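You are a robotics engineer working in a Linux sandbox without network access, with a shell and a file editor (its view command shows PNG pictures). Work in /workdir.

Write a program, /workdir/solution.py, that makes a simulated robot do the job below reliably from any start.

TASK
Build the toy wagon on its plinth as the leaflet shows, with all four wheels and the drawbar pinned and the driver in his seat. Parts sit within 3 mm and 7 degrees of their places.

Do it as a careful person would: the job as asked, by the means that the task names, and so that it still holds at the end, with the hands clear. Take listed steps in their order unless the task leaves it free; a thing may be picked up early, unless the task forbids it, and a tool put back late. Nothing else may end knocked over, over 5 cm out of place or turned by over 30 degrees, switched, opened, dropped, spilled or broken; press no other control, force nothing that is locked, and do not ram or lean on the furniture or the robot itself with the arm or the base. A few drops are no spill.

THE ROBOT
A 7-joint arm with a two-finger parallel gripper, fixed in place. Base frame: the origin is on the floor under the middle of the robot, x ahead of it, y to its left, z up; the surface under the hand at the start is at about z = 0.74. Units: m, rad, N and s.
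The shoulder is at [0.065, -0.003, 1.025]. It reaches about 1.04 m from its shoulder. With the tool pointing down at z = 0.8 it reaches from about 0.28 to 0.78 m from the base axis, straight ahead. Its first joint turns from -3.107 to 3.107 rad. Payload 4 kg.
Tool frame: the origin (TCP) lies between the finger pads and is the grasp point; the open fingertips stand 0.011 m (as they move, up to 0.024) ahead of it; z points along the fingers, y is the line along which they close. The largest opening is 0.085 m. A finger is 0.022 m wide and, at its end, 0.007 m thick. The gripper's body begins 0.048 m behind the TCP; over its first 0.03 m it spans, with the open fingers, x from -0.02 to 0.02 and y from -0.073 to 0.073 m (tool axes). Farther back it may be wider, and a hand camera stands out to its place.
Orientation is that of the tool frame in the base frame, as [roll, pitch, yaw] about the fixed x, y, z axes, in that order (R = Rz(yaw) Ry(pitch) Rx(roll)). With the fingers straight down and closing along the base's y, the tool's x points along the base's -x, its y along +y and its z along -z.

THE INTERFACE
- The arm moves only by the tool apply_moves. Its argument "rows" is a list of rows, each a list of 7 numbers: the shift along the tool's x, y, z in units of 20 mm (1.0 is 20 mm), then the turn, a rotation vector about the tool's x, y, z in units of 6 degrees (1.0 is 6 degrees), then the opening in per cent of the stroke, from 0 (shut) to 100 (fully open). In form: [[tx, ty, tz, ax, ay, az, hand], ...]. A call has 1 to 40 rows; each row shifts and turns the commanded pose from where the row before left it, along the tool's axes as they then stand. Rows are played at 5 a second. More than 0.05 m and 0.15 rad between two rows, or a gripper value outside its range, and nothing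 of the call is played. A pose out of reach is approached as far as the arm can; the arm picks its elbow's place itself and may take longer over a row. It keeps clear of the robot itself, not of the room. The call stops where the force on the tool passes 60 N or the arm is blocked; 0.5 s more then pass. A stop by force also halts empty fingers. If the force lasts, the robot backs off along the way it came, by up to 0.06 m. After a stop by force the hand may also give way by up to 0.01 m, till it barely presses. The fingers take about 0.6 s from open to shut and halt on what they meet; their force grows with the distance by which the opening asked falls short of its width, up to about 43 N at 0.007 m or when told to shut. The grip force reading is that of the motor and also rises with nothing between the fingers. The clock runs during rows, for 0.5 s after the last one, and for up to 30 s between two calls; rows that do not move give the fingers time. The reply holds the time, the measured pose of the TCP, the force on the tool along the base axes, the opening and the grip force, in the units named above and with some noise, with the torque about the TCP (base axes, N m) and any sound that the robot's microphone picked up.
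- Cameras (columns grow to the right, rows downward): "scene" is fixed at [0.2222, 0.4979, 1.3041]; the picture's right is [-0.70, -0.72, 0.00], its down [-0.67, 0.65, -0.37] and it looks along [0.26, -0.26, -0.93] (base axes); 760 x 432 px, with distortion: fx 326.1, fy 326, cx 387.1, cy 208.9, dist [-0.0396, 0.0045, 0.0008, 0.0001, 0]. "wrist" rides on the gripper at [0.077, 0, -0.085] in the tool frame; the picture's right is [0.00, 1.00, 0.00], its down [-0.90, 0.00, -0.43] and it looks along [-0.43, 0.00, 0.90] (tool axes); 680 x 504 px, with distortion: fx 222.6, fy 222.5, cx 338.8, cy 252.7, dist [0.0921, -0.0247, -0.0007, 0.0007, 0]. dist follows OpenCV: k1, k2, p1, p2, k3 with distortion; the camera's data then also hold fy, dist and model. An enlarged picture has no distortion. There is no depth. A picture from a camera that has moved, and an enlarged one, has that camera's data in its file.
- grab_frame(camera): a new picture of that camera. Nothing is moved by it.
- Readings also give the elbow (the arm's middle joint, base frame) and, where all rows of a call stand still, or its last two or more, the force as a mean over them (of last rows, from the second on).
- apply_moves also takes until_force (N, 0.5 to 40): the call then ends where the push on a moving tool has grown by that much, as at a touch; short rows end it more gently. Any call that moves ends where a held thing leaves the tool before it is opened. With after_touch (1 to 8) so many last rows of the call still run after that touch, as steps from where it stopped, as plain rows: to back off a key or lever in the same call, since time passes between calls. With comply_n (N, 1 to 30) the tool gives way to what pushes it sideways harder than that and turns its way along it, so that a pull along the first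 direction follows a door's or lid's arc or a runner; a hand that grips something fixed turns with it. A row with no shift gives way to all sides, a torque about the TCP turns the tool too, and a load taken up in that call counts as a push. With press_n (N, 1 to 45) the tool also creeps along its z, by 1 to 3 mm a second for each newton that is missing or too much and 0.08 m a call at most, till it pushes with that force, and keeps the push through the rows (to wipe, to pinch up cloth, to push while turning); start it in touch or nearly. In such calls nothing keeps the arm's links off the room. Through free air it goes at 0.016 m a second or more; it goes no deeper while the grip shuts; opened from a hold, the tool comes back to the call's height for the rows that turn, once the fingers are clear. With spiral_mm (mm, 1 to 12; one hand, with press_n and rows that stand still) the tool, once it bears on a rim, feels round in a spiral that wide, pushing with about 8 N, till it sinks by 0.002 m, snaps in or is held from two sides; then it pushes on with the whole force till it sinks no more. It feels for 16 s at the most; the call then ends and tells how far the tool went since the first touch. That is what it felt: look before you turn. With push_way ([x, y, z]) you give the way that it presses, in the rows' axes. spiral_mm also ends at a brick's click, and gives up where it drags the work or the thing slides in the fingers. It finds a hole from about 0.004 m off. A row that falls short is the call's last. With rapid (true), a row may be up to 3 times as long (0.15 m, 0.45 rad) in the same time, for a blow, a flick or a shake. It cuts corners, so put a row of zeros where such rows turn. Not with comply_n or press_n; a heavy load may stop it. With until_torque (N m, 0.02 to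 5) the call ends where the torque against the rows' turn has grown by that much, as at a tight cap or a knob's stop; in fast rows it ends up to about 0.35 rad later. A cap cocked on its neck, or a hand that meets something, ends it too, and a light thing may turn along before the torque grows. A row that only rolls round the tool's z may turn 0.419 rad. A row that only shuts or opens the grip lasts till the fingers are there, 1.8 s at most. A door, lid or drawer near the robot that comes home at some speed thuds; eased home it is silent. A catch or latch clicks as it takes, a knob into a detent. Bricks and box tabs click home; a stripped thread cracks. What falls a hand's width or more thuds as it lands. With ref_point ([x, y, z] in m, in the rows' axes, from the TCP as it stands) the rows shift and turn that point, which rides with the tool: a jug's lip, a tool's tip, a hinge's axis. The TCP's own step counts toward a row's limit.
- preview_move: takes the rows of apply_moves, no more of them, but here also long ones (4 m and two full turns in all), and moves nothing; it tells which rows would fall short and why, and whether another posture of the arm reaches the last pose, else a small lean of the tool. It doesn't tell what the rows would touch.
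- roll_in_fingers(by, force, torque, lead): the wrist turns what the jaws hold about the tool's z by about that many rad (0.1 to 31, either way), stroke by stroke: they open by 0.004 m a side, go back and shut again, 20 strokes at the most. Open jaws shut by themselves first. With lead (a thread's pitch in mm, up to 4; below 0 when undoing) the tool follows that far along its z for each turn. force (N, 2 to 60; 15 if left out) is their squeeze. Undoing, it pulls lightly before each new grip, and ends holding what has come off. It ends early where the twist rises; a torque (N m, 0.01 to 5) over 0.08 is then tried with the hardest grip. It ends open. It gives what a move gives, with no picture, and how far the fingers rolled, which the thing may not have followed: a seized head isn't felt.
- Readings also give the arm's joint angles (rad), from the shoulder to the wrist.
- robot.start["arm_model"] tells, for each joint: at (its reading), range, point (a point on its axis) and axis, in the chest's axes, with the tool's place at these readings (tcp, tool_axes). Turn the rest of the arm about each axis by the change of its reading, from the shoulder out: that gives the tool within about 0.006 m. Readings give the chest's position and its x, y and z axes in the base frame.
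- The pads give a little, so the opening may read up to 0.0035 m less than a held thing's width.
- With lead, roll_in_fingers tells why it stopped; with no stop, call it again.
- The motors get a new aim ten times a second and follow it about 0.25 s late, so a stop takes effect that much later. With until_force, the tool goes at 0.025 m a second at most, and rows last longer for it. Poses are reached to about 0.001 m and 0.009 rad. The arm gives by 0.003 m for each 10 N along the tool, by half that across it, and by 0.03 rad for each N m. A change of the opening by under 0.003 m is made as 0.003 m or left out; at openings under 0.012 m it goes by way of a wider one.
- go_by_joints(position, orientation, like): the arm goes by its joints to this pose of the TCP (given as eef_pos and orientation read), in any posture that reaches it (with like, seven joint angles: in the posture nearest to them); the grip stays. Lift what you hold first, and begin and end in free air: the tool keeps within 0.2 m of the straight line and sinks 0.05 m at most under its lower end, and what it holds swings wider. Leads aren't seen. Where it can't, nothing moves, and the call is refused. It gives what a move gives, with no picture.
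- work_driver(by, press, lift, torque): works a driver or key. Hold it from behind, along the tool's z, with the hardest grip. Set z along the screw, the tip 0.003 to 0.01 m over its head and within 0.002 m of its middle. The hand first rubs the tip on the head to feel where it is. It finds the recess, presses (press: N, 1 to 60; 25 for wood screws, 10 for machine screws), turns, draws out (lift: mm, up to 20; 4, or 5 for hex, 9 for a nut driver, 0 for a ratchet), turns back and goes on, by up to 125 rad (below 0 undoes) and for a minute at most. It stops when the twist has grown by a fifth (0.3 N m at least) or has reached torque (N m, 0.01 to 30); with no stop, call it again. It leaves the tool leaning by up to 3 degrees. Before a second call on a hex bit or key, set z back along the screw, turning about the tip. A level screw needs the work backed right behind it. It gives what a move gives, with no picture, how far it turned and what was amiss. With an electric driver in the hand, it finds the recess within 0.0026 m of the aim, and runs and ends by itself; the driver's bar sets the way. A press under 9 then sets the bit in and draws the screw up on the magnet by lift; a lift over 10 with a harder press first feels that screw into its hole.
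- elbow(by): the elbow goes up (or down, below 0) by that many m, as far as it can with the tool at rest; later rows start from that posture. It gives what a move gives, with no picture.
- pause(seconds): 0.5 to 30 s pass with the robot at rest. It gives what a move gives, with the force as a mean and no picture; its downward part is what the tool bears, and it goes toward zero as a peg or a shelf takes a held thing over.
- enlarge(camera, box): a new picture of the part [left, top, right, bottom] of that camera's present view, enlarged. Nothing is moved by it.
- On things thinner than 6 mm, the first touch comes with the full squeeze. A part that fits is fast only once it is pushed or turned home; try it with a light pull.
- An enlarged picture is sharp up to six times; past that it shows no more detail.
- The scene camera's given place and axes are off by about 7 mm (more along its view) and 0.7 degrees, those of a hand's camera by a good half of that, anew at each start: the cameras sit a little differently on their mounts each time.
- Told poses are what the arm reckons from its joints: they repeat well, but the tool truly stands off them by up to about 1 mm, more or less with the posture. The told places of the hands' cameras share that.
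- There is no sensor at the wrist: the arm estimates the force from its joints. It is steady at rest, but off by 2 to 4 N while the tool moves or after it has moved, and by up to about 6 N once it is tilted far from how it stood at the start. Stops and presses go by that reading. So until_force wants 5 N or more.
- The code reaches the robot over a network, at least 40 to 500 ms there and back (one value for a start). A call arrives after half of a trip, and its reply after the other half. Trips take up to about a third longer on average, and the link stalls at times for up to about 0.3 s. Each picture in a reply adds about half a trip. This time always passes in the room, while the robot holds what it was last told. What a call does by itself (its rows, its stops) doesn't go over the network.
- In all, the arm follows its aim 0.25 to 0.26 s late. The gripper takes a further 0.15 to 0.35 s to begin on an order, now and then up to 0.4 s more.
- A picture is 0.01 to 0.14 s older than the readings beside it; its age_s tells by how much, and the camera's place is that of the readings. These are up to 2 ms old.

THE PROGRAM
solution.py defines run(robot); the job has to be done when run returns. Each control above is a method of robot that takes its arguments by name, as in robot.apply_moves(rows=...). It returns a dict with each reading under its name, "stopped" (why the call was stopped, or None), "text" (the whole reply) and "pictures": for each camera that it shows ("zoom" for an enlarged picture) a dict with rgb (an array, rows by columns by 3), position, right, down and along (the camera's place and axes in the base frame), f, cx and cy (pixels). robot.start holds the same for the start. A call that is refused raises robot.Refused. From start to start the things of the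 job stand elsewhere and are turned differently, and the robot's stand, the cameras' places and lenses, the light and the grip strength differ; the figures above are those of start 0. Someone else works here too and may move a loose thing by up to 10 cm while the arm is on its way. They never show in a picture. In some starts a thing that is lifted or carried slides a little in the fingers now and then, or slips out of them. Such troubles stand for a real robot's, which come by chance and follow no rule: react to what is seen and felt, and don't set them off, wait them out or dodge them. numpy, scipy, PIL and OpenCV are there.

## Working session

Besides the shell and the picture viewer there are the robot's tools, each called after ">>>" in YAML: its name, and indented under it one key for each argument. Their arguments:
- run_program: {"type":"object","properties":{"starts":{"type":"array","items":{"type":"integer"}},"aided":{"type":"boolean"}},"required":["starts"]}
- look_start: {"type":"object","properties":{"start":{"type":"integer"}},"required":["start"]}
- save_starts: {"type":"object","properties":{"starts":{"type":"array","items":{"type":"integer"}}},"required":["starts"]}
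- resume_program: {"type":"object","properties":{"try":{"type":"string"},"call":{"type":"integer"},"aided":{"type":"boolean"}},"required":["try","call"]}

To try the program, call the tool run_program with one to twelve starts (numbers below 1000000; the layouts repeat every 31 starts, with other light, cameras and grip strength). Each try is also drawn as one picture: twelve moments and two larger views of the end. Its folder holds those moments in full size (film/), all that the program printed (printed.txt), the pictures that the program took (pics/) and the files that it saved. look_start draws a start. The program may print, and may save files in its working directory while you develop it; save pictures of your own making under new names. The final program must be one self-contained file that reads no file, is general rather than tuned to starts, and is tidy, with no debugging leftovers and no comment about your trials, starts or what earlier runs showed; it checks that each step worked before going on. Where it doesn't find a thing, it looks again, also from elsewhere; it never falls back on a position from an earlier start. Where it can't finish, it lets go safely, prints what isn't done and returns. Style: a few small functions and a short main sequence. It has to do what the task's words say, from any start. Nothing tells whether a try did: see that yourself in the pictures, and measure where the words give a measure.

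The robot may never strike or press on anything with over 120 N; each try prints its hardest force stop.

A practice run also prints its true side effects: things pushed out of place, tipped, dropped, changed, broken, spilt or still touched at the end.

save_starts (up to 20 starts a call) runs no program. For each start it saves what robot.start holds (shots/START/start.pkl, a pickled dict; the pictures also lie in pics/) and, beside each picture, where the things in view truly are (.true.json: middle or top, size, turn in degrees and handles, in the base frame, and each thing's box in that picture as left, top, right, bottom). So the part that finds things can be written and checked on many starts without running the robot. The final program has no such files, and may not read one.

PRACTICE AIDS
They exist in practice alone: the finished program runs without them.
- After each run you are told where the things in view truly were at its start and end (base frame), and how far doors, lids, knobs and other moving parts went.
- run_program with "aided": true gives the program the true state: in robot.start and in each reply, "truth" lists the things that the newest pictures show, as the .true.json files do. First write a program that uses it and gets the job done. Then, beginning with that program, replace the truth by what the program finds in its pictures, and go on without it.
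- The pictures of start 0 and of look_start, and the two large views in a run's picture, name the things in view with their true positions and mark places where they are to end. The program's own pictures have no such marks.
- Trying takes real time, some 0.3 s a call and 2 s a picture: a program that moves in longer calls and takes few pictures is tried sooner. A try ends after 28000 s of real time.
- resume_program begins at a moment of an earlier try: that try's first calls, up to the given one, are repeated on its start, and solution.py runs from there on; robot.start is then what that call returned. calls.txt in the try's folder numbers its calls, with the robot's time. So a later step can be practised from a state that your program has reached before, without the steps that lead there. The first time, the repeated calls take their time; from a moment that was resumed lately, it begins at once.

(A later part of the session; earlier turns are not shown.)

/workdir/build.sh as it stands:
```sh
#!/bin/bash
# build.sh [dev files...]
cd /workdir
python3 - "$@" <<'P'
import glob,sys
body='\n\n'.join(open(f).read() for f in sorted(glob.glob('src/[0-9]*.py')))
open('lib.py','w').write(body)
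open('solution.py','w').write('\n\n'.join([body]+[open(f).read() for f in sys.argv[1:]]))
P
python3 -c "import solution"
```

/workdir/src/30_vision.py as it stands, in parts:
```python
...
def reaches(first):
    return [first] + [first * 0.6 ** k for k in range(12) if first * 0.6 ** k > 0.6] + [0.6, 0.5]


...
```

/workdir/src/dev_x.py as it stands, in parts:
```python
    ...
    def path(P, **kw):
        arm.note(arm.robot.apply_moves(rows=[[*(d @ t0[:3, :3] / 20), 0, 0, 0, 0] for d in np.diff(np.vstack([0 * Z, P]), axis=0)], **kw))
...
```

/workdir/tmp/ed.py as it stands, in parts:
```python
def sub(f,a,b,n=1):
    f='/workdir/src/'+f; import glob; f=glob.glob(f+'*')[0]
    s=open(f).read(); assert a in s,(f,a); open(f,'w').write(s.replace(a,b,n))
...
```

```bash
cd /workdir && cat src/30_vision.py src/40_arm.py src/45_wagon.py
```

```text
# ---------------------------------------------------------------- seeing

# For each colour, the ranges of its warmth, log(r / b), and its redness, log(r b / g g), once the jig is made neutral.
HUES = np.array([(-0.2, 0.2, -0.2, 0.2), (0.22, 0.95, -0.35, 0.15), (0.24, 1.0, -0.03, 0.27), (0.5, 9, 0.4, 9),
                 (-9, -0.36, -0.5, 0.5), (0.8, 9, -9, -0.4)])


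def likeness(rgb, colour):
    """From 0 to 1, how much the pixels look like the colour."""
    logs, hues = np.log(rgb + 5), HUES[colour]
    warmth, redness = logs @ np.float32([1, 0, -1]), logs @ np.float32([1, -2, 1])
    inside = np.minimum(np.minimum(warmth - hues[..., 0], hues[..., 1] - warmth),
                        np.minimum(redness - hues[..., 2], hues[..., 3] - redness))
    return np.clip(0.5 + inside / 0.14, 0, 1)


class View:
    """A picture without distortion, with the poses of the camera and the fingers as it was taken."""

    def __init__(self, picture, camera, fingers, white):
        self.rgb = (picture["rgb"] / white).astype(np.float32)
        self.f, self.centre = picture["f"], np.array([picture["cx"], picture["cy"]])
        self.size = np.array(self.rgb.shape[1::-1])
        self.camera, self.fingers = camera, fingers
        self.blurs = {}

    @property
    def eye(self):
        return self.camera[:3, 3]

    def pixels(self, points):
        local = moved(inv(self.camera), points)
        return self.centre + self.f * local[..., :2] / np.maximum(local[..., 2:], 1)

    def ray(self, pixel):
        return unit(self.camera[:3, :3] @ np.r_[(pixel - self.centre) / self.f, 1])

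    def at_height(self, pixel, height):
        ray = self.ray(pixel)
        return self.eye + ray * (height - self.eye[2]) / min(ray[2], -0.01)

    def grain(self, point):
        """How long a pixel is at the point."""
        return max((point - self.eye) @ self.camera[:3, 2], 1) / self.f

    def blurred(self, blur):
        if blur not in self.blurs:
            self.blurs[blur] = cv2.GaussianBlur(self.rgb, (0, 0), blur)
        return self.blurs[blur]

    def colours(self, pixels, blur=0.7):
        return cv2.remap(self.blurred(blur), pixels.astype(np.float32), None, cv2.INTER_LINEAR,
                         borderMode=cv2.BORDER_REPLICATE)

    def shows(self, points, things=()):
        """Which of the points are in the picture, with neither the fingers nor the things before them."""
        pixels = self.pixels(points)
        seen = np.all((pixels > 3) & (pixels < self.size - 4), axis=1)
        for thing in (self.fingers, *things):
            outline = self.pixels(thing.corners)
            near = seen & np.all((pixels > outline.min(axis=0) - 15) & (pixels < outline.max(axis=0) + 15), axis=1)
            if near.any():
                ahead = points[near] + 2.5 * unit(self.eye - points[near])
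                seen[near] = ~thing.hides(ahead, self.eye, 0.6)
        return seen

    def draw(self, mask, thing, colours=None, origin=0, scale=1.0):
        """Paints a thing into a mask: 1 where it shows one of the colours (any, if none is given), else 0."""
        pieces = [(moved(inv(self.camera) @ thing.pose, corners), own) for corners, own in thing.shape.hulls]
        for local, own in sorted(pieces, key=lambda piece: -norm(piece[0].mean(axis=0))):
            ahead, behind = local[local[:, 2] > 5][:, None], local[local[:, 2] <= 5]
            cuts = ahead + (behind - ahead) * (ahead[..., 2:] - 5) / (ahead[..., 2:] - behind[:, 2:])
            local = np.hstack([ahead, cuts]).reshape(-1, 3)
            if len(local):
                pixels = (self.centre + self.f * local[:, :2] / local[:, 2:] - origin) * scale
                outline = cv2.convexHull(np.round(pixels * 8).astype(np.int32))
                cv2.fillConvexPoly(mask, outline, int(colours is None or own in colours), shift=3)
        return mask


def visible_edges(thing, view, others):
    """The edge samples that the view should show: points, outward normals across the line of sight, colours, sorts."""
    edges = thing.shape.edges
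    sight = unit(moved(inv(thing.pose), view.eye) - edges[:, :3])
    one, other = dot(sight, edges[:, 6:9]), dot(sight, edges[:, 9:12])
    sorts = np.where((one * other < 0) & (edges[:, 13] != RIM), OUTLINE, edges[:, 13])
    keep = np.choose(sorts.astype(int), [one * other < 0, np.minimum(one, other) > 0.15, one > 0.2])
    away = np.where(((one > other) | (sorts == RIM))[:, None], edges[:, 9:12], edges[:, 6:9])[keep]
    edges, sorts, out = edges[keep], sorts[keep], unit(np.cross(edges[keep, 3:6], sight[keep]))
    out = (out * np.sign(dot(out, away))[:, None]) @ thing.pose[:3, :3].T
    points = moved(thing.pose, edges[:, :3])
    off = moved(thing.pose, edges[:, :3] + 0.3 * unit(edges[:, 6:9] + edges[:, 9:12]))
    keep = view.shows(points, others) & ~thing.hides(off + 0.2 * out * (sorts == OUTLINE)[:, None], view.eye, 0)
    return points[keep], out[keep], edges[keep, 12].astype(int), sorts[keep]


def match_edges(thing, view, others, reach):
    """Looks for each visible edge sample within reach. Gives points, normals, how far along its normal each edge
    was found, whether it was found, and how long a pixel is there."""
    points, out, colours, sorts = visible_edges(thing, view, others)
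    if not len(points):
        return points, out, np.zeros(0), np.zeros(0, bool), np.ones(0)
    pixels = view.pixels(points)
    across = unit((out @ view.camera[:3, :3])[:, :2])
    grain = 0.1 / dot(view.pixels(points + 0.1 * out) - pixels, across)
    stride = max(1, int(round(reach / np.median(grain) / 12)))
    span = int(np.clip(reach / np.median(grain) / stride, 3, 18))
    steps = np.arange(-span - 3, span + 4) * stride
    track = pixels[:, None] + steps[:, None] * across[:, None]
    beside = (across @ [[0, 1], [-1, 0]])[:, None] * 1.5
    rgb = sum(view.colours(track + k * beside, 0.7 * min(stride, 3)) for k in (-1, 0, 1)) / 3
    like = likeness(rgb, colours[:, None])
    slope = norm(rgb[:, 2:] - rgb[:, :-2])
    strength = slope / (norm(rgb[:, 1:-1]) + 40)
    before, here, after = slope[:, 1:-3], slope[:, 2:-2], slope[:, 3:-1]
    merit = np.sqrt(strength[:, 2:-2]) * ((here >= before) & (here > after) & (strength[:, 2:-2] > 0.025))
    merit *= norm(rgb[:, 6:] - rgb[:, :-6]) > 0.05 * (norm(rgb[:, 3:-3]) + 40)
    merit *= like[:, :-6] * (1 - 0.6 * like[:, 6:] * (sorts == OUTLINE)[:, None])
    merit *= (sorts != RIM)[:, None] | (norm(rgb[:, 5:-1]) < norm(rgb[:, 1:-5]))
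    merit *= np.exp(-0.7 * np.linspace(-1, 1, 2 * span + 1) ** 2)
    best = np.arange(len(points)), merit.argmax(axis=1)
    fine = (after[best] - before[best]) / np.maximum(4 * here[best] - 2 * before[best] - 2 * after[best], 1e-6)
    return points, out, (steps[3:-3][best[1]] + stride * np.clip(fine, -1, 1)) * grain, merit[best] > 0.03, grain


def levers(pivot, points, normals):
    """How far the points go along their normals for a shift and turn of the pivot's frame."""
    normals = normals @ pivot[:3, :3]
    return np.hstack([normals, np.cross(moved(inv(pivot), points), normals)])


def robust_step(rows, gaps, noise, state, spread, reach):
    """The change of state that closes most of the gaps, where the state is expected within spread of 0."""
    step, share = np.zeros(len(state)), min(1.0, 60 / max(len(gaps), 1))
    for scale in (reach, reach / 2, reach / 4, reach / 6):
        scale = np.maximum(scale, 1.5 * noise)
        weights = share / np.maximum(noise, scale / 3) ** 2 / (1 + ((gaps - rows @ step) / scale) ** 2) ** 2
        step = np.linalg.solve(rows.T * weights @ rows + np.diag(spread ** -2.0),
                               rows.T @ (weights * gaps) - state / spread ** 2)
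    return step


def reaches(first):
    return [first] + [first * 0.6 ** k for k in range(12) if first * 0.6 ** k > 0.6] + [0.6, 0.5]


def edge_count(thing, views, others):
    return sum(len(visible_edges(thing, view, others)[0]) for view in views)


def fit(thing, views, spread, others=(), reach=4.0, pivot=None, least=0):
    """Fits a thing's edges to the views, which may disagree a little. spread tells by how much the thing may be off,
    in mm and degrees along the pivot's axes. Gives the pose and the share of the edge samples, counted as so many
    at least, that lie where they should."""
    pivot = frame(thing.middle) if pivot is None else pivot
    spread = np.r_[spread[:3], np.radians(spread[3:]), [0.6 if len(views) > 1 else 0.001] * 3 * len(views)]
    state, pose = 0 * spread, thing.pose
    for reach in reaches(reach):
        matches = [match_edges(Thing(thing.shape, shifted(pose, slack)), view, others, reach)
                   for view, slack in zip(views, state[6:].reshape(-1, 3))]
        points, out, gaps, found, grain = (np.concatenate(column) for column in zip(*matches))
        if found.sum() < 12:
            return thing.pose, 0.0
        rows = np.hstack([levers(pivot @ frame(state[:3]), points, out), block_diag(*(match[1] for match in matches))])
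        step = robust_step(rows[found], gaps[found], 0.06 + 0.4 * grain[found], state, spread, reach)
        state += step
        pose = pivot @ frame(state[:3], state[3:6]) @ inv(pivot) @ thing.pose
    return pose, np.sum(found & (np.abs(gaps - rows @ step) < 0.3 + 0.8 * grain)) / max(len(found), least)


def fit_mount(chassis, views):
    """Fits the chassis and the error of the camera's mounting together, to views with the hand turned differently."""
    spread = np.array([20, 20, 0.1, 0.004, 0.004, 0.2, 6, 6, 6, 0.015, 0.015, 0.015])
    state, start, cameras = np.zeros(12), chassis.pose, [view.camera for view in views]
    for reach in [9.0, *reaches(9.0)]:
        columns = []
        for view in views:
            points, out, gaps, found, grain = match_edges(chassis, view, (), reach)
            rows = np.hstack([levers(chassis.pose, points, out), -levers(view.camera, points, out)])
            columns.append((rows, gaps, found, grain))
        rows, gaps, found, grain = (np.concatenate(column) for column in zip(*columns))
        state += robust_step(rows[found], gaps[found], 0.4 * grain[found], state, spread, reach)
        chassis.pose, error = start @ frame(state[:3], state[3:6]), frame(state[6:9], state[9:])
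        for view, camera in zip(views, cameras):
            view.camera = camera @ error
    return error, np.mean(found & (np.abs(gaps) < 0.3 + 0.8 * grain))


def plan_view(view, pose, xs, ys):
    """The picture laid out on the xy plane of a pose, at one pixel a millimetre."""
    x, y = np.meshgrid(np.arange(*xs, dtype=np.float32), np.arange(*ys, dtype=np.float32))
    pixels = view.pixels(moved(pose, np.dstack([x, y, 0 * x])))
    return view.colours(pixels) * np.all((pixels > 0) & (pixels < view.size), axis=-1)[..., None]


def spot_deck(view, height):
    """The pose of the deck from the pattern of its holes, or None; height is about where its top is."""
    corner = np.round(view.eye[:2]) - 700
    plan = plan_view(view, frame((*corner, height)), (0, 1400), (0, 1400))
    filled = cv2.morphologyEx(plan, cv2.MORPH_CLOSE, np.ones((17, 17), np.uint8))
    dark = (plan[..., 0] < 0.68 * filled[..., 0]) & (filled[..., 0] > 1.25 * filled[..., 2])
    _, _, stats, centres = cv2.connectedComponentsWithStats(dark.astype(np.uint8))
    centres = centres[(stats[:, 4] > 8) & (stats[:, 2:4].max(axis=1) < 20)] + corner
    if len(centres) < 6:
        return None
    spots, holes, tree = centres @ (1, 1j), DECK_HOLES @ (1, 1j), cKDTree(centres)
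    best, pose = 0, None
    for a, b in ((1, 4), (2, 3), (3, 6)):
        turns = (spots[None] - spots[:, None]) / (holes[b] - holes[a])
        for i, j in np.argwhere(np.abs(np.abs(turns) - 1) < 0.15):
            expected = spots[i] + turns[i, j] * (holes - holes[a])
            misses, nearest = tree.query(np.column_stack([expected.real, expected.imag]))
            merit = np.sum(np.maximum(3 - misses, 0))
            if np.sum(misses < 2.5) >= 6 and merit > best:
                turn, at = np.polyfit(holes[misses < 2.5], spots[nearest[misses < 2.5]], 1)
                middle = view.eye + ((at.real, at.imag, height) - view.eye) / abs(turn)
                best, pose = merit, frame(middle, Z * np.angle(turn))
    return pose
# ---------------------------------------------------------------- the arm

def camera_pose(picture):
    along = unit(np.array(picture["along"], float))
    return axes_frame(unit(np.cross(along, picture["right"])), along, 1000 * np.array(picture["position"]))


def upright(spin, at=(0, 0, 0)):
    """The tool pointing down, with the camera's side toward that heading."""
    return frame(at, Z * spin) @ frame(turn=X * np.pi)


class Arm:
    """Moves and pictures. Every move starts from the last reading, so errors do not add up."""

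    def __init__(self, robot):
        self.robot, self.asked, self.origin = robot, STROKE, np.eye(4)
        self.note(robot.start)
        self.lens = robot.start["pictures"]["wrist"]
        self.mount, self.mount_error = inv(self.tool) @ camera_pose(self.lens), np.eye(4)
        self.white = np.ones(3)
        model = robot.start["arm_model"]
        shoulder, elbow, wrist, tcp = 1000 * np.array([*model["point"][1::2], model["tcp"]])
        self.links = norm(elbow - shoulder), norm(wrist - elbow), norm(tcp - wrist)
        self.shoulder = 1000 * np.array(robot.start["chest position"]) + shoulder @ np.array(robot.start["chest axes"])

    def rebase(self, pose):
        """From here on, poses are counted from this one."""
        self.origin = self.origin @ pose
        self.tool, self.shoulder = inv(pose) @ self.tool, moved(inv(pose), self.shoulder)

    def note(self, reply):
        turn = Rotation.from_euler("xyz", reply["orientation"]).as_rotvec()
        self.tool = inv(self.origin) @ frame(1000 * np.array(reply["eef_pos"]), turn)
        self.opening, self.joints = 1000 * reply["opening"], np.array(reply["joint angles"])
        self.force = np.array(reply["wrist_force"]) @ self.origin[:3, :3]
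        return not reply["stopped"]

    def follow(self, poses, **options):
        """Goes through the poses, a row each. Tells whether nothing stopped it."""
        for first in range(0, len(poses), 40):
            piece = poses[first:first + 40]
            steps = [inv(a) @ b for a, b in zip([self.tool, *piece], piece)]
            rows = [np.r_[step[:3, 3] / 20, turn_of(step) / (6 * DEG), 100 * self.asked / STROKE] for step in steps]
            if not self.note(self.robot.apply_moves(rows=np.round(rows, 5).tolist(), **options)):
                return False
        return True

    def move(self, pose, step=45.0, **options):
        return self.follow(line(self.tool, pose, step), **options)

    def set_fingers(self, opening):
        self.asked = min(opening, STROKE)
        self.follow([self.tool])

    def posture(self, tools):
        """Joint angles that reach the poses with the elbow straight up, and how far the wrist is from the shoulder."""
        upper, fore, hand = self.links
        y, z = tools[..., :3, 1], tools[..., :3, 2]
        wrist = tools[..., :3, 3] - hand * z - self.shoulder
        span, ahead, side = norm(wrist), unit(wrist), unit(np.cross(Z, wrist))
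        rise, drop = (np.arccos(np.clip((a * a + span ** 2 - b * b) / (2 * a * span), -1, 1))
                      for a, b in ((upper, fore), (fore, upper)))
        forearm = ahead * np.cos(drop)[..., None] - np.cross(ahead, side) * np.sin(drop)[..., None]
        hinge = unit(np.cross(forearm, z))
        hinge = hinge * np.where(dot(hinge, side) < 0, -1, 1)[..., None]
        about = [np.arctan2(dot(np.cross(a, b), axis), dot(a, b))
                 for a, b, axis in ((side, hinge, -forearm), (forearm, z, hinge), (-hinge, y, -z))]
        lower = [heading(wrist), np.arccos(ahead[..., 2]) - rise, 0 * span, rise + drop]
        return np.stack(lower + about, axis=-1), span

    def strain(self, tools):
        """How awkward the poses are for the arm; endless where they are out of reach or lean too far."""
        joints, span = self.posture(tools)
        twist, bend, roll = (np.abs(joints[..., k]) / DEG for k in (4, 5, 6))
        spare = sum(self.links[:2]) - span
        lean = np.arccos(np.clip(-tools[..., 2, 2], -1, 1)) / DEG
        excesses = ((45 - spare) / 18, (330 - span) / 35, (twist - 55) / 20, (25 - bend) / 18, (roll - 135) / 22)
        cost = sum(np.maximum(excess, 0) ** 2 for excess in excesses) + (lean / 30) ** 2
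        return np.where((spare > 7) & (span > 258) & (bend < 113) & (lean < 61), cost, np.inf)

    def roll(self, tools, near=None):
        """How far the poses are rolled from where the last joint is at its middle, counted the short way to near."""
        joints = self.posture(tools)[0]
        x, z = tools[..., :3, 0], tools[..., :3, 2]
        roll = heading(x - z * x[..., 2:] / (z[..., 2:] - 1.000001)) - joints[..., 0]
        near = joints[..., 6] if near is None else near
        return near + (roll - near + np.pi) % (2 * np.pi) - np.pi

    def swing(self, start, end):
        """Poses from start to end, rolling the way round that the last joint allows."""
        ends = [np.r_[pose[:3, 3], turn_between(-Z, pose[:3, 2]), self.roll(pose, near) + self.posture(pose)[0][0]]
                for pose, near in ((start, self.joints[6]), (end, None))]
        change = ends[1] - ends[0]
        count = int(max(norm(change[:3]) / 40, (norm(change[3:6]) + abs(change[6])) / 0.14)) + 1
        return [frame(v[:3], v[3:6]) @ upright(v[6]) for v in np.linspace(*ends, count + 1)[1:]]

    def is_at(self, pose):
        return norm(pose[:3, 3] - self.tool[:3, 3]) < 8 and norm(turn_of(inv(pose) @ self.tool)) < 2 * DEG

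    def unwind(self, pose):
        """Goes to a pose in free air by the joints, into a plain posture."""
        joints, pose = self.posture(pose)[0], self.origin @ pose
        joints[0] += heading(self.origin[:3, 0])
        orientation = Rotation.from_matrix(pose[:3, :3]).as_euler("xyz")
        try:
            self.note(self.robot.go_by_joints(position=(pose[:3, 3] / 1000).tolist(), orientation=orientation.tolist(),
                                              like=np.clip(joints, -2.9, 2.9).tolist()))
        except self.robot.Refused as refusal:
            raise Setback(f"the arm finds no way there ({refusal})") from refusal

    def look(self, points=None, margin=6):
        """A picture from the hand, enlarged as far as it still takes in the points."""
        size = np.array(self.lens["rgb"].shape[1::-1])
        middle = half = size / 2
        if points is not None:
            local = moved(inv(self.tool @ self.mount @ self.mount_error), points)
            slopes = np.clip(local[:, :2] / np.maximum(local[:, 2:], 1), -1.5, 1.5)
            bulge = np.polyval([*self.lens.get("dist", (0, 0))[1::-1], 1], np.minimum(dot(slopes, slopes), 2))
            pixels = np.clip(self.lens["f"] * slopes * bulge[:, None] + (self.lens["cx"], self.lens["cy"]), 0, size)
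            half = size / 2 * np.clip(((np.ptp(pixels, axis=0) + 2 * margin) / size).max(), 1 / 6, 1)
            middle = np.clip((pixels.min(axis=0) + pixels.max(axis=0)) / 2, half, size - half)
        box = [int(round(edge)) for edge in (*(middle - half), *(middle + half))]
        return self.view_of(self.robot.enlarge(camera="wrist", box=box)["pictures"]["zoom"])

    def view_of(self, picture):
        camera = inv(self.origin) @ camera_pose(picture)
        self.tool = camera @ inv(self.mount)
        fingers = Thing(finger_shape(round(self.opening)), self.tool)
        return View(picture, camera @ self.mount_error, fingers, self.white)
# ---------------------------------------------------------------- finding the wagon

def search_deck(arm):
    """Looks from where the hand is, then from all around, until the deck shows."""
    height = BENCH_HEIGHT - BENCH
    for bearing in (None, heading(arm.tool[:3, 3]), *(np.array([40, 0, -40, -80, 80]) * DEG)):
        if bearing is not None:
            at = (430 * np.cos(bearing), 430 * np.sin(bearing), height + 280)
            arm.follow(arm.swing(arm.tool, upright(bearing, at) @ frame(turn=Y * 20 * DEG)))
        deck = spot_deck(arm.look(), height)
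        if deck is not None:
            return deck
    raise Setback("the wagon's chassis is nowhere to be seen")


def measure_wagon(arm):
    """Feels the deck's height, then fits the chassis and the camera's mounting to views from three sides."""
    deck = search_deck(arm)
    first = np.sign(arm.joints[6]) * np.pi / 2

    def view_from(spin, height):
        pose = deck @ upright(spin, (-30, 0, height))
        if not np.isfinite(arm.strain(pose)):
            pose = deck @ frame((-30, 0, height), Y * -12 * DEG) @ upright(spin)
        arm.follow(arm.swing(arm.tool, pose) + [pose] * 2)
        return arm.look(Thing(CHASSIS, deck).corners, margin=15)

    views = [view_from(first, 190)]
    deck = spot_deck(views[0], deck[2, 3])
    if deck is None:
        raise Setback("the deck does not show from nearby")
    arm.asked = 30.0
    arm.move(deck @ upright(first, (-30, 0, fingertip(30) + 16)))
    if arm.move(shifted(arm.tool, -32 * Z), 0.8, until_force=6):
        raise Setback("the deck cannot be felt")
    deck[2, 3] = arm.tool[2, 3] - fingertip(arm.opening)
    arm.asked = STROKE
    arm.move(shifted(arm.tool, 30 * Z))
    views += [view_from(spin, 55) for spin in (first, 0, -first)]
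    chassis = Thing(CHASSIS, deck)
    board = moved(deck, [(x, y, BOARD) for x in range(-200, 100, 10) for y in range(-150, 150, 10)])
    tint = np.median(np.hstack([v.colours(v.pixels(board[v.shows(board, [chassis])])[None]) for v in views])[0], axis=0)
    white = (tint / tint.mean()).astype(np.float32)
    for view in views:
        view.rgb, view.blurs = view.rgb / white, {}
    error, score = fit_mount(chassis, views)
    if score < 0.6:
        raise Setback("the chassis does not fit the pictures")
    arm.white, arm.mount_error = arm.white * white, arm.mount_error @ error
    arm.rebase(frame(chassis.pose[:3, 3], Z * heading(chassis.pose[:3, 0])))
```

```bash
cd /workdir && cat src/50_bench.py src/60_plan.py; cat tmp/ed.py
```

```text
# ---------------------------------------------------------------- what is where

FREE, LEVEL = (6, 6, 6, 12, 12, 12), (5, 5, 0.2, 0.3, 0.3, 10)  # spreads of a part at any pose, and of one at rest
SURE = 0.5  # the share of a part's edges that has to be seen


def square(size):
    return np.ones((int(size) | 1,) * 2, np.uint8)


def outline_guesses(kind, view, evidence, pixel, level):
    """For each way that the kind can lie, the poses whose outlines take in most evidence around the pixel."""
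    middle = view.at_height(pixel, level + 6)
    scale = 56 * view.grain(middle) / norm(np.ptp(kind.shape.corners, axis=0))
    window = cv2.warpAffine(evidence, np.c_[np.eye(2) * scale, 64 - pixel * scale], (128, 128))
    for up in kind.ups:
        trials = []
        for yaw in range(0, 360, 360 if kind.is_round and up[0] == 0 else 8):
            thing = Thing(kind.shape, kind.lying(up, yaw * DEG, middle - 6 * Z))
            stamp = view.draw(np.zeros((88, 88), np.float32), thing, [kind.colour], pixel - 44 / scale, scale)
            _, merit, _, spot = cv2.minMaxLoc(cv2.matchTemplate(window, stamp, cv2.TM_CCORR))
            shift = view.at_height(pixel + (np.array(spot) - 20) / scale, level + 6) - middle
            trials.append((merit / scale ** 2, Part(kind, shifted(thing.pose, shift))))
        merits = np.array([trial[0] for trial in trials])
        peaks = np.all([merits >= np.roll(merits, k) for k in range(-6, 7)], axis=0)
        yield from (trials[k] for k in np.flatnonzero(peaks))


def coverage(part, evidence):
    """From 0 to 1, how well a part's outline and the evidence near it cover each other in the views."""
    agreed = disputed = 0
    for view, marks in evidence.items():
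        own = view.draw(np.zeros(marks.shape, np.uint8), part, [part.kind.colour])
        gap = cv2.distanceTransform(1 - own, cv2.DIST_L2, 3)
        agreed += np.sum(marks[gap == 0] > 0)
        disputed += np.sum(marks[gap == 0] < 0) + np.sum(marks[(gap > 1) & (gap < 6 / view.grain(part.middle))] > 0)
    return agreed / (agreed + disputed + 1)


class Bench:
    """The jig around the chassis, the parts that have been seen, and the places where they belong."""

    def __init__(self):
        self.chassis = chassis = Thing(CHASSIS, frame())
        self.leaflet = Thing(Shape(100).box((-4, 30), (62, 500), (0, 330)), frame((133, 0, BENCH), Y * 25 * DEG))
        self.floors = [Thing(Shape(100).box(xs, ys, (-thickness, 0)), frame(Z * top)) for xs, ys, top, thickness in (
            ((-96, 96), (-36, 36), 0, 1), (BOARD_X, BOARD_Y, BOARD, 60), ((-250, 400), (-560, 560), BENCH, 200))]
        self.fixtures = [chassis, self.leaflet, Thing(block_shape(73, 43, 23), frame(Z * -40))]
        self.parts, self.holders = [], []
        for x, y in product((-50, 40), (-195, 195)):
            self.add_holder(WHEEL, (x, y, -51), (32, 16), [(0, 0)], 0, frame(Z * 19, X * np.pi / 2), 11)
        self.add_holder(STAKE, (-17.5, 322.5, -48), (39, 39), list(product((-22.5, 22.5), repeat=2)), 5.6,
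                        frame(Z * -12), 12, 3)
        self.add_holder(PIN, (-130, 305, -34), (13.6, 55.5), [(0, -40), (0, 0), (0, 40)], 3.1, frame(Z * -26), 26, 8)
        self.add_holder(PIN, (-130, -285, -34), (13.6, 35.5), [(0, -20), (0, 20)], 3.1, frame(Z * -26), 26, 8)
        self.add_holder(SEAT, (-160, -152, -52), (12, 29), [(0, 0)], 0, frame(), 10, 3)
        self.homes = {fixture: fixture.pose for fixture in self.fixtures}
        self.places = [
            *(Slot(WHEEL, chassis, frame((x, side * 60.5, AXLE), X * np.pi / 2), Y * side * 39.5)
              for x, side in AXLE_ENDS),
            *(Slot(PIN, chassis, frame((x, side * 77.5, AXLE - 20)), Z * 26, is_tight=True) for x, side in AXLE_ENDS),
            Slot(DRAWBAR, chassis, frame((*HITCH_HOLE, -21.6)), X * -26),
            Slot(PIN, chassis, frame((*HITCH_HOLE, -26)), Z * 26, is_tight=True),
            *(Slot(STAKE, chassis, frame((*hole, -12)), Z * 12) for hole in STAKE_HOLES),
            *(Slot(RAIL, chassis, frame((37, y, 49.1)), Z * 12) for y in (28, -28)),
            Slot(SEAT, chassis, frame((-52, 0, 0)), Z * 10),
            Slot(DRIVER, chassis, frame((-52, 0, 8)), Z * 10)]

    def add_holder(self, kind, top, half, holes, radius, seat, depth, drop=0):
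        block = Thing(block_shape(*half, top[2] - BOARD, holes if radius else (), radius), frame(top))
        self.fixtures.append(block)
        self.holders += [Slot(kind, block, shifted(seat, (*hole, 0)), Z * depth, drop) for hole in holes]

    def others(self, *left_out):
        return [thing for thing in self.fixtures + self.parts if thing not in left_out]

    def slot_of(self, part):
        return next((slot for slot in self.places + self.holders if slot.holds(part)), None)

    def is_loose(self, thing):
        return thing in self.parts and not self.slot_of(thing)

    def part_in(self, slot):
        return next((part for part in self.parts if slot.holds(part)), None)

    def is_filled(self, slot):
        part = self.part_in(slot)
        return part is not None and np.all(np.array(slot.offset(part)) < (2.0, 2.2, 6 * DEG))

    def open_places(self):
        return [slot for slot in self.places if not self.is_filled(slot)]

    def missing(self):
        return [kind for kind in KINDS if sum(part.kind is kind for part in self.parts) < kind.count]

    def evidence(self, view, colour):
        """1 where the view shows the colour and nothing known accounts for it, 0 where it can't tell, else -1."""
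        rgb = view.blurred(1.0)
        like, (covered, owned) = likeness(rgb, colour), np.zeros((2, *rgb.shape[:2]), np.uint8)
        deck, board, bench = self.floors
        if colour == BROWN:
            around = cv2.morphologyEx(rgb[..., 1], cv2.MORPH_CLOSE, square(22 * view.f / (view.eye[2] - BOARD)))
            like = np.minimum(like, np.clip((1 - rgb[..., 1] / (around + 1)) / 0.22, 0, 1))
        if colour == WOOD:
            view.draw(view.draw(owned, bench), board, ())
        alike = (WOOD, BROWN, RED, BLUE, YELLOW) if colour in (WOOD, BROWN) else (colour,)
        if WOOD in alike:
            view.draw(view.draw(owned, self.chassis), deck, None if colour == WOOD else ())
        for thing in (self.leaflet, view.fingers, *(part for part in self.parts if part.kind.colour in alike)):
            view.draw(owned, thing)
        for thing in self.others():
            view.draw(covered, thing)
        return np.float32(np.maximum(2 * like - 1, covered - 1.0) * (cv2.dilate(owned, square(3 + view.f / 90)) == 0))

    def patches(self, view, evidence):
        """The middles of the patches of evidence that are about as large as a part, with the levels under them."""
        _, _, stats, centres = cv2.connectedComponentsWithStats(
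            cv2.morphologyEx(np.uint8(evidence > 0.2), cv2.MORPH_OPEN, square(2 + view.f / 300)))
        for area, pixel in sorted(zip(stats[1:, 4], centres[1:]), key=lambda patch: -patch[0])[:12]:
            points = np.array([view.at_height(pixel, floor.pose[2, 3] + 6) for floor in self.floors])
            levels = [floor.pose[2, 3] for floor, point in zip(self.floors, points) if floor.distance([point]) < 35]
            if self.floors[1].distance([points[1] - 36 * Z]) < -20:
                levels.remove(BENCH)
            if levels and 70 < area * view.grain(points[1]) ** 2 < 12000:
                yield pixel, levels

    def identify(self, colour, evidence, view, pixel, levels):
        """The part that explains a patch best in all views."""
        guesses = [guess for kind, level in product(KINDS, levels) if kind.colour == colour
                   for guess in outline_guesses(kind, view, evidence[view], pixel, level)]
        guesses = sorted((guess for guess in guesses if self.misfit(guess[1]) < 9), key=lambda guess: -guess[0])
        parts = [part for merit, part in guesses[:10] if merit > 0.7 * guesses[0][0]]
        for part in parts:
            part.score = self.measure(part, list(evidence)) * coverage(part, evidence)
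            part.score /= 1 + (self.misfit(part) / 5) ** 4
        return max(parts, key=lambda part: part.score, default=None)

    def misfit(self, part):
        """How far a part would float above, or sink into, what is around it."""
        return abs(clearance(part.shape.balls, part.pose, self.others(part) + self.floors)[0])

    def measure(self, part, views):
        """Fits a loose part to views from several places, level with what it lies on if that fits too."""
        others = self.others(part)
        part.pose, score = fit(part, views, FREE if len(views) > 1 else LEVEL, others, reach=5)
        rested = self.rested(part)
        if rested is not None:
            pose, level_score = fit(Thing(part.shape, rested), views, LEVEL, others, reach=2)
            if level_score > 0.85 * score:
                part.pose, score = pose, max(score, level_score)
        return score

    def rested(self, part):
        """The part's pose set right onto a floor, or None if it doesn't seem to rest on one."""
        up, kind = part.pose[2, :3], part.kind
        turns = [frame(turn=Z * heading(up) * kind.is_round) @ flip for flip in kind.flips]
        nearest = max(np.vstack([moved(turn, kind.ups) for turn in turns]), key=up.dot)
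        pose = frame(part.middle, turn_between(part.pose[:3, :3] @ nearest, Z)) @ shifted(part.pose, -part.middle)
        foot = Thing(part.shape, pose).corners[:, 2].min()
        level = min((floor.pose[2, 3] for floor in self.floors), key=lambda top: abs(top - foot))
        return shifted(pose, Z * (level - foot)) if nearest @ up > np.cos(7 * DEG) and -5 < foot - level < 3 else None

    def refit(self, host, views, *held):
        """Fits the chassis or a holder as the views show it, and takes along what it holds."""
        home = self.homes[host]
        spread = (1.5, 1.5, 0.1 if host is self.chassis else 0.8, 0.05, 0.05, 0.4)
        pose, score = fit(Thing(host.shape, home), views, spread, [*self.others(host), *held], 3.5, home)
        if DEBUG: print('   host', (pose - self.homes[host])[:3, 3].round(1), round(turn_of(pose)[2] / DEG, 2), round(score, 2))
        if score > SURE:
            for part in [self.part_in(slot) for slot in self.places + self.holders if slot.host is host]:
                if part is not None:
                    part.pose = pose @ inv(host.pose) @ part.pose
            host.pose = pose
        return score > SURE

    def examine(self, slot, views):
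        """Notes whether the views show a part in the slot, and how deep it sits."""
        along, across = (3, 0.4) if self.refit(slot.host, views) else (0.7, 1.5)
        self.parts = [part for part in self.parts if not slot.holds(part)]
        spread, fits = np.r_[np.where(slot.way, along, across), 2, 2, 2], []
        least = 0.85 * edge_count(Part(slot.kind, slot.pose), views, self.others())
        for out in np.arange(0, slot.depth - 1, 5.5):
            part = Part(slot.kind, shifted(slot.pose, slot.way * out))
            part.pose, part.score = fit(part, views, spread, self.others(), reach=3, least=least)
            fits.append(part)
            if part.score > 0.8:
                break
        part = max(fits, key=lambda part: part.score + 0.05 * (part is fits[0]))
        if DEBUG: print('   examine', slot.kind.name, slot.pose[:3, 3].round(), np.round(np.array(slot.offset(part)) / (1, 1, DEG), 1), round(part.score, 2))
        if part.score > SURE and slot.holds(part):
            self.parts.append(part)

    def track(self, views):
        """Follows the loose parts that the views take in, and forgets those that are no longer where they were."""
        for part in list(filter(self.is_loose, self.parts)):
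            others = self.others(part)
            if any(view.shows(part.corners, others).mean() > 0.6 for view in views):
                part.pose, score = fit(part, views, LEVEL, others)
                if DEBUG: print('   track', part.kind.name, part.middle.round(1), round(score, 2))
                if score < SURE:
                    self.parts.remove(part)

    def discover(self, views):
        """Adds the loose parts that the views show. Gives those that are in doubt, the likeliest first."""
        doubts = []
        for colour in (RED, BLUE, YELLOW, BROWN) + (WOOD,) * (STAKE in self.missing()):
            evidence = {view: self.evidence(view, colour) for view in views}
            for view in views:
                tried = [(-99, -99)]
                while patch := next((p for p in self.patches(view, evidence[view]) if norm(p[0] - tried).min() > 3), None):
                    tried.append(patch[0])
                    part = self.identify(colour, evidence, view, *patch)
                    if DEBUG and part: print('   blob', part.kind.name, part.middle.round(1), part.pose[2, :3].round(2), round(part.score, 2))
                    if part is not None and part.score > (0.45 if part.kind in self.missing() else 0.6):
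                        self.parts.append(part)
                        evidence = {each: self.evidence(each, colour) for each in views}
                    elif part is not None:
                        doubts.append(part)
        return sorted((part for part in doubts if part.score > 0.05), key=lambda part: -part.score)
# ---------------------------------------------------------------- choosing grips

BACK = 50.0  # how far along its own axis the open hand stands off a part before and after a grip
TRANSFER = 9.0  # what it costs to take a part up once more, against the costs of awkward poses and narrow gaps


class Station:
    """A pose where a part is taken or left, with the tool's pose and its cost for every grip and symmetric turn."""

    def __init__(self, arm, kind, pose, out, slot=None, part=None, cost=0.0):
        if kind.is_round:
            level = pose[2, :3] if abs(pose[2, 2]) < 0.97 else pose[0, :3]
            pose = pose @ frame(turn=Z * heading(level))
        self.kind, self.pose, self.out, self.slot, self.part, self.is_checked = kind, pose, out, slot, part, False
        self.tools = pose @ kind.same[:, None] @ kind.grips
        passed = self.tools, shifted(self.tools, out + 45 * Z), shifted(self.tools @ frame(Z * -BACK), 25 * Z)
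        self.costs = cost + np.mean([arm.strain(tools) for tools in passed], axis=0)
        if slot and slot.is_tight:
            self.costs[:, 1:] = np.inf

    def check(self, bench, mover):
        """Adds the cost of coming near things. Loose parts that are in the way at a slot can be cleared first."""
        things = bench.others(self.part or mover)
        loose = [thing for thing in things if self.slot and not self.part and bench.is_loose(thing)]
        things = [thing for thing in things if thing not in loose]
        for width, shift in product(np.unique(self.kind.widths), (0 * Z, self.out, self.out + 20 * Z)):
            chosen = (self.kind.widths == width) & np.isfinite(self.costs)
            balls, tools = hand_balls(width + PLAY), shifted(self.tools[chosen], shift)
            gaps = clearance(balls, tools, things, 5)
            gaps[clearance(balls, tools, bench.floors[1:], 1) < 0.4] = 0
            crowded = clearance(balls, tools, loose, 3) < 3
            self.costs[chosen] += np.where(gaps > 0.5, (5 - gaps) ** 2 / 5 + TRANSFER * crowded, np.inf)
        self.is_checked = True

    def grip_costs(self):
        return self.costs.min(axis=0) + (not self.is_checked)

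    def tool(self, grip):
        return self.tools[self.costs[:, grip].argmin(), grip]


def way_out(bench, part):
    """The shortest slide after which a loose part can be lifted, or None if it is boxed in."""
    things = bench.others(part)
    least = min(2, clearance(part.shape.balls, part.pose, things)[0] - 0.5)
    for slide in [0 * X] + [length * way for length in range(10, 80, 10) for way in ring(12)]:
        path = [slide * share + 2 * Z for share in (0.25, 0.5, 0.75)] + [slide + rise * Z for rise in range(2, 80, 6)]
        if clearance(part.shape.balls, [shifted(part.pose, step) for step in path], things, 3).min() >= least:
            return slide + 2 * Z
    return None


def free_spots(bench, mover, count=3):
    """Points of the board, off the wagon's sides and front, with most room around them."""
    points = np.array([(x, y, BOARD + 5) for x in range(-180, 70, 10) for y in range(-390, 400, 10) if abs(y) > 80])
    room = np.min([thing.distance(points) for thing in bench.others(mover)], axis=0)
    room = np.minimum(room, norm(np.maximum(np.abs(points[:, :2]) - (100, 135), 0)))
    room = np.minimum(room, np.minimum(points[:, 0] - BOARD_X[0], BOARD_X[1] - points[:, 0]) + 10)
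    room -= np.abs(points[:, 1]) / 25
    for _ in range(count):
        best = points[room.argmax()]
        room[norm(points - best) < 150] = -np.inf
        yield best - 5 * Z


def source(arm, bench, part, cost=0.0):
    slot = bench.slot_of(part)
    out = slot.way * (slot.depth + 4 - slot.offset(part)[0]) if slot else way_out(bench, part)
    return Station(arm, part.kind, part.pose, 2 * Z if out is None else out, slot, part, cost + 30 * (out is None))


def goal(arm, slot):
    return Station(arm, slot.kind, shifted(slot.pose, slot.way * slot.drop), slot.way * (slot.depth + 4), slot)


def spots(arm, bench, part, ups):
    """Stations on the free board, where the part stays clear of everything and of the edges."""
    for spot, up, yaw in product(free_spots(bench, part), ups, range(0, 360, 30)):
        laid = Part(part.kind, part.kind.lying(up, yaw * DEG, spot))
        if (yaw == 0 or up[0] or not part.kind.is_round) and bench.floors[1].distance(laid.corners * (1, 1, 0) + (BOARD - 30) * Z).max() < 0:
            gap = clearance(laid.shape.balls, laid.pose, bench.others(part), 20)[0]
            if gap > 6 and not any(blocks(laid, slot) for slot in bench.places if not bench.is_filled(slot)):
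                yield Station(arm, part.kind, laid.pose, 2 * Z, cost=(20 - gap) / 4)


def blocks(part, slot):
    """Whether a loose part lies in the way of what goes into the slot."""
    if norm(part.middle - slot.pose[:3, 3]) > 220:
        return False
    path = [shifted(slot.pose, slot.way * out) for out in np.linspace(0, slot.depth + 12, 8)]
    return clearance(slot.kind.shape.balls, path, [part], 4).min() < 4


def next_transfer(bench, sources, stops, goals):
    """The first transfer of the cheapest way from a source to a goal: where from, by which grip and where to.
    Each stop pairs a station where the part can be left with that where it is taken up again."""
    mover = sources[0].part if len(sources) == 1 else None
    extra = sources[0].kind.costs + TRANSFER
    puts, takes = goals + [stop[0] for stop in stops], [stop[1] for stop in stops] + sources
    while True:
        put_costs, take_costs = (np.array([station.grip_costs() for station in group]) for group in (puts, takes))
        remaining = np.full(len(takes), np.inf)
        for _ in range(5):
            onward = put_costs + np.r_[np.zeros(len(goals)), remaining[:len(stops)]][:, None]
            totals = take_costs + extra + onward.min(axis=0)
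            remaining = totals.min(axis=1)
        take, route = len(stops) + remaining[len(stops):].argmin(), []
        if not np.isfinite(remaining[take]):
            return None
        while take >= 0 and len(route) < 5:
            grip = totals[take].argmin()
            put = onward[:, grip].argmin()
            route.append((takes[take], grip, puts[put]))
            take = put - len(goals)
        unchecked = {station for transfer in route for station in transfer[::2] if not station.is_checked}
        if not unchecked:
            if DEBUG: print('  route', round(remaining[len(stops):].min(), 1), [(a.pose[:3, 3].round().tolist(), int(g), b.pose[:3, 3].round().tolist()) for a, g, b in route])
            return route[0]
        for station in unchecked:
            station.check(bench, mover)


def plan_for(arm, bench, parts, slot):
    """The next transfer that brings one of the parts nearer to the slot, or None."""
    sources = [source(arm, bench, part, norm(part.middle - slot.pose[:3, 3]) / 100) for part in parts]
    stops = [(station, station) for station in spots(arm, bench, parts[0], slot.kind.ups[:slot.kind.steady])]
    stops += [(goal(arm, holder), Station(arm, slot.kind, holder.pose, holder.way * holder.depth, holder))
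              for holder in bench.holders if holder.kind is slot.kind and not bench.part_in(holder)]
    return next_transfer(bench, sources, stops, [goal(arm, slot)])


def plan_aside(arm, bench, part):
    """The transfer that takes a part out of the way, or None."""
    goals = list(spots(arm, bench, part, part.kind.ups[:part.kind.steady]))
    goals += [goal(arm, holder) for holder in bench.holders if holder.kind is part.kind and not bench.part_in(holder)]
    return next_transfer(bench, [source(arm, bench, part)], [], goals) if goals else None
def sub(f,a,b,n=1):
    f='/workdir/src/'+f; import glob; f=glob.glob(f+'*')[0]
    s=open(f).read(); assert a in s,(f,a); open(f,'w').write(s.replace(a,b,n))
def cut(f,a,b,new):
    f='/workdir/src/'+f; import glob; f=glob.glob(f+'*')[0]
    s=open(f).read(); i=s.index(a); j=s.index(b,i+1) if b else len(s); open(f,'w').write(s[:i]+new+s[j:])
# notes (mm; chassis frame: origin deck centre, x=u away from robot, y=v left, z absolute)
leaflet: 1 chassis 2 wheels 3 4 pins 4 drawbar 5 its pin 6 stakes 7 rails 8 seat (back toward rails) 9 driver
deck +-100 x +-40, z799..815; holes (-88,0) (-52,+-18) (-8,+-28) (82,+-28); axles u=+-62 z=787 d12 end 88 pin hole 77.5; blocks +-12 x +-48 z775..799
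stands (-50|40,+-195) 64x32x12; stake block 76x76x20 at(-18,322.5); pin blocks u=-130 top 780 holes v=265,305,345,-265,-305; seat block (-160,-152)
mat u-230..115 v+-440 top 752; table 740, edge u=-250; leaflet foot u=137, v 80..430
truth lists max 16 things. pins creep on mat. someone moves parts (seat tipped after move)
```

```bash
cd /workdir && python3 - <<'P'
import sys; sys.path.insert(0,'tmp')
from ed import *
sub('30_',"    state, pose = 0 * spread, thing.pose\n    for reach in reaches(reach):\n","    state, pose = 0 * spread, thing.pose\n    if not views:\n        return pose, 0.0\n    for reach in reaches(reach):\n")
P
./build.sh src/dev_log.py; ls runs | tail -5; du -sh runs; df -h /workdir | tail -1; free -m
```

```text
021_start20
021_start28
022_start2
022_start28
022_start9
579M	runs
/dev/vda        252G  2.2G   79G   3% /
               total        used        free      shared  buff/cache   available
Mem:            3984         353        3397          13         457        3631
Swap:              0           0           0
```

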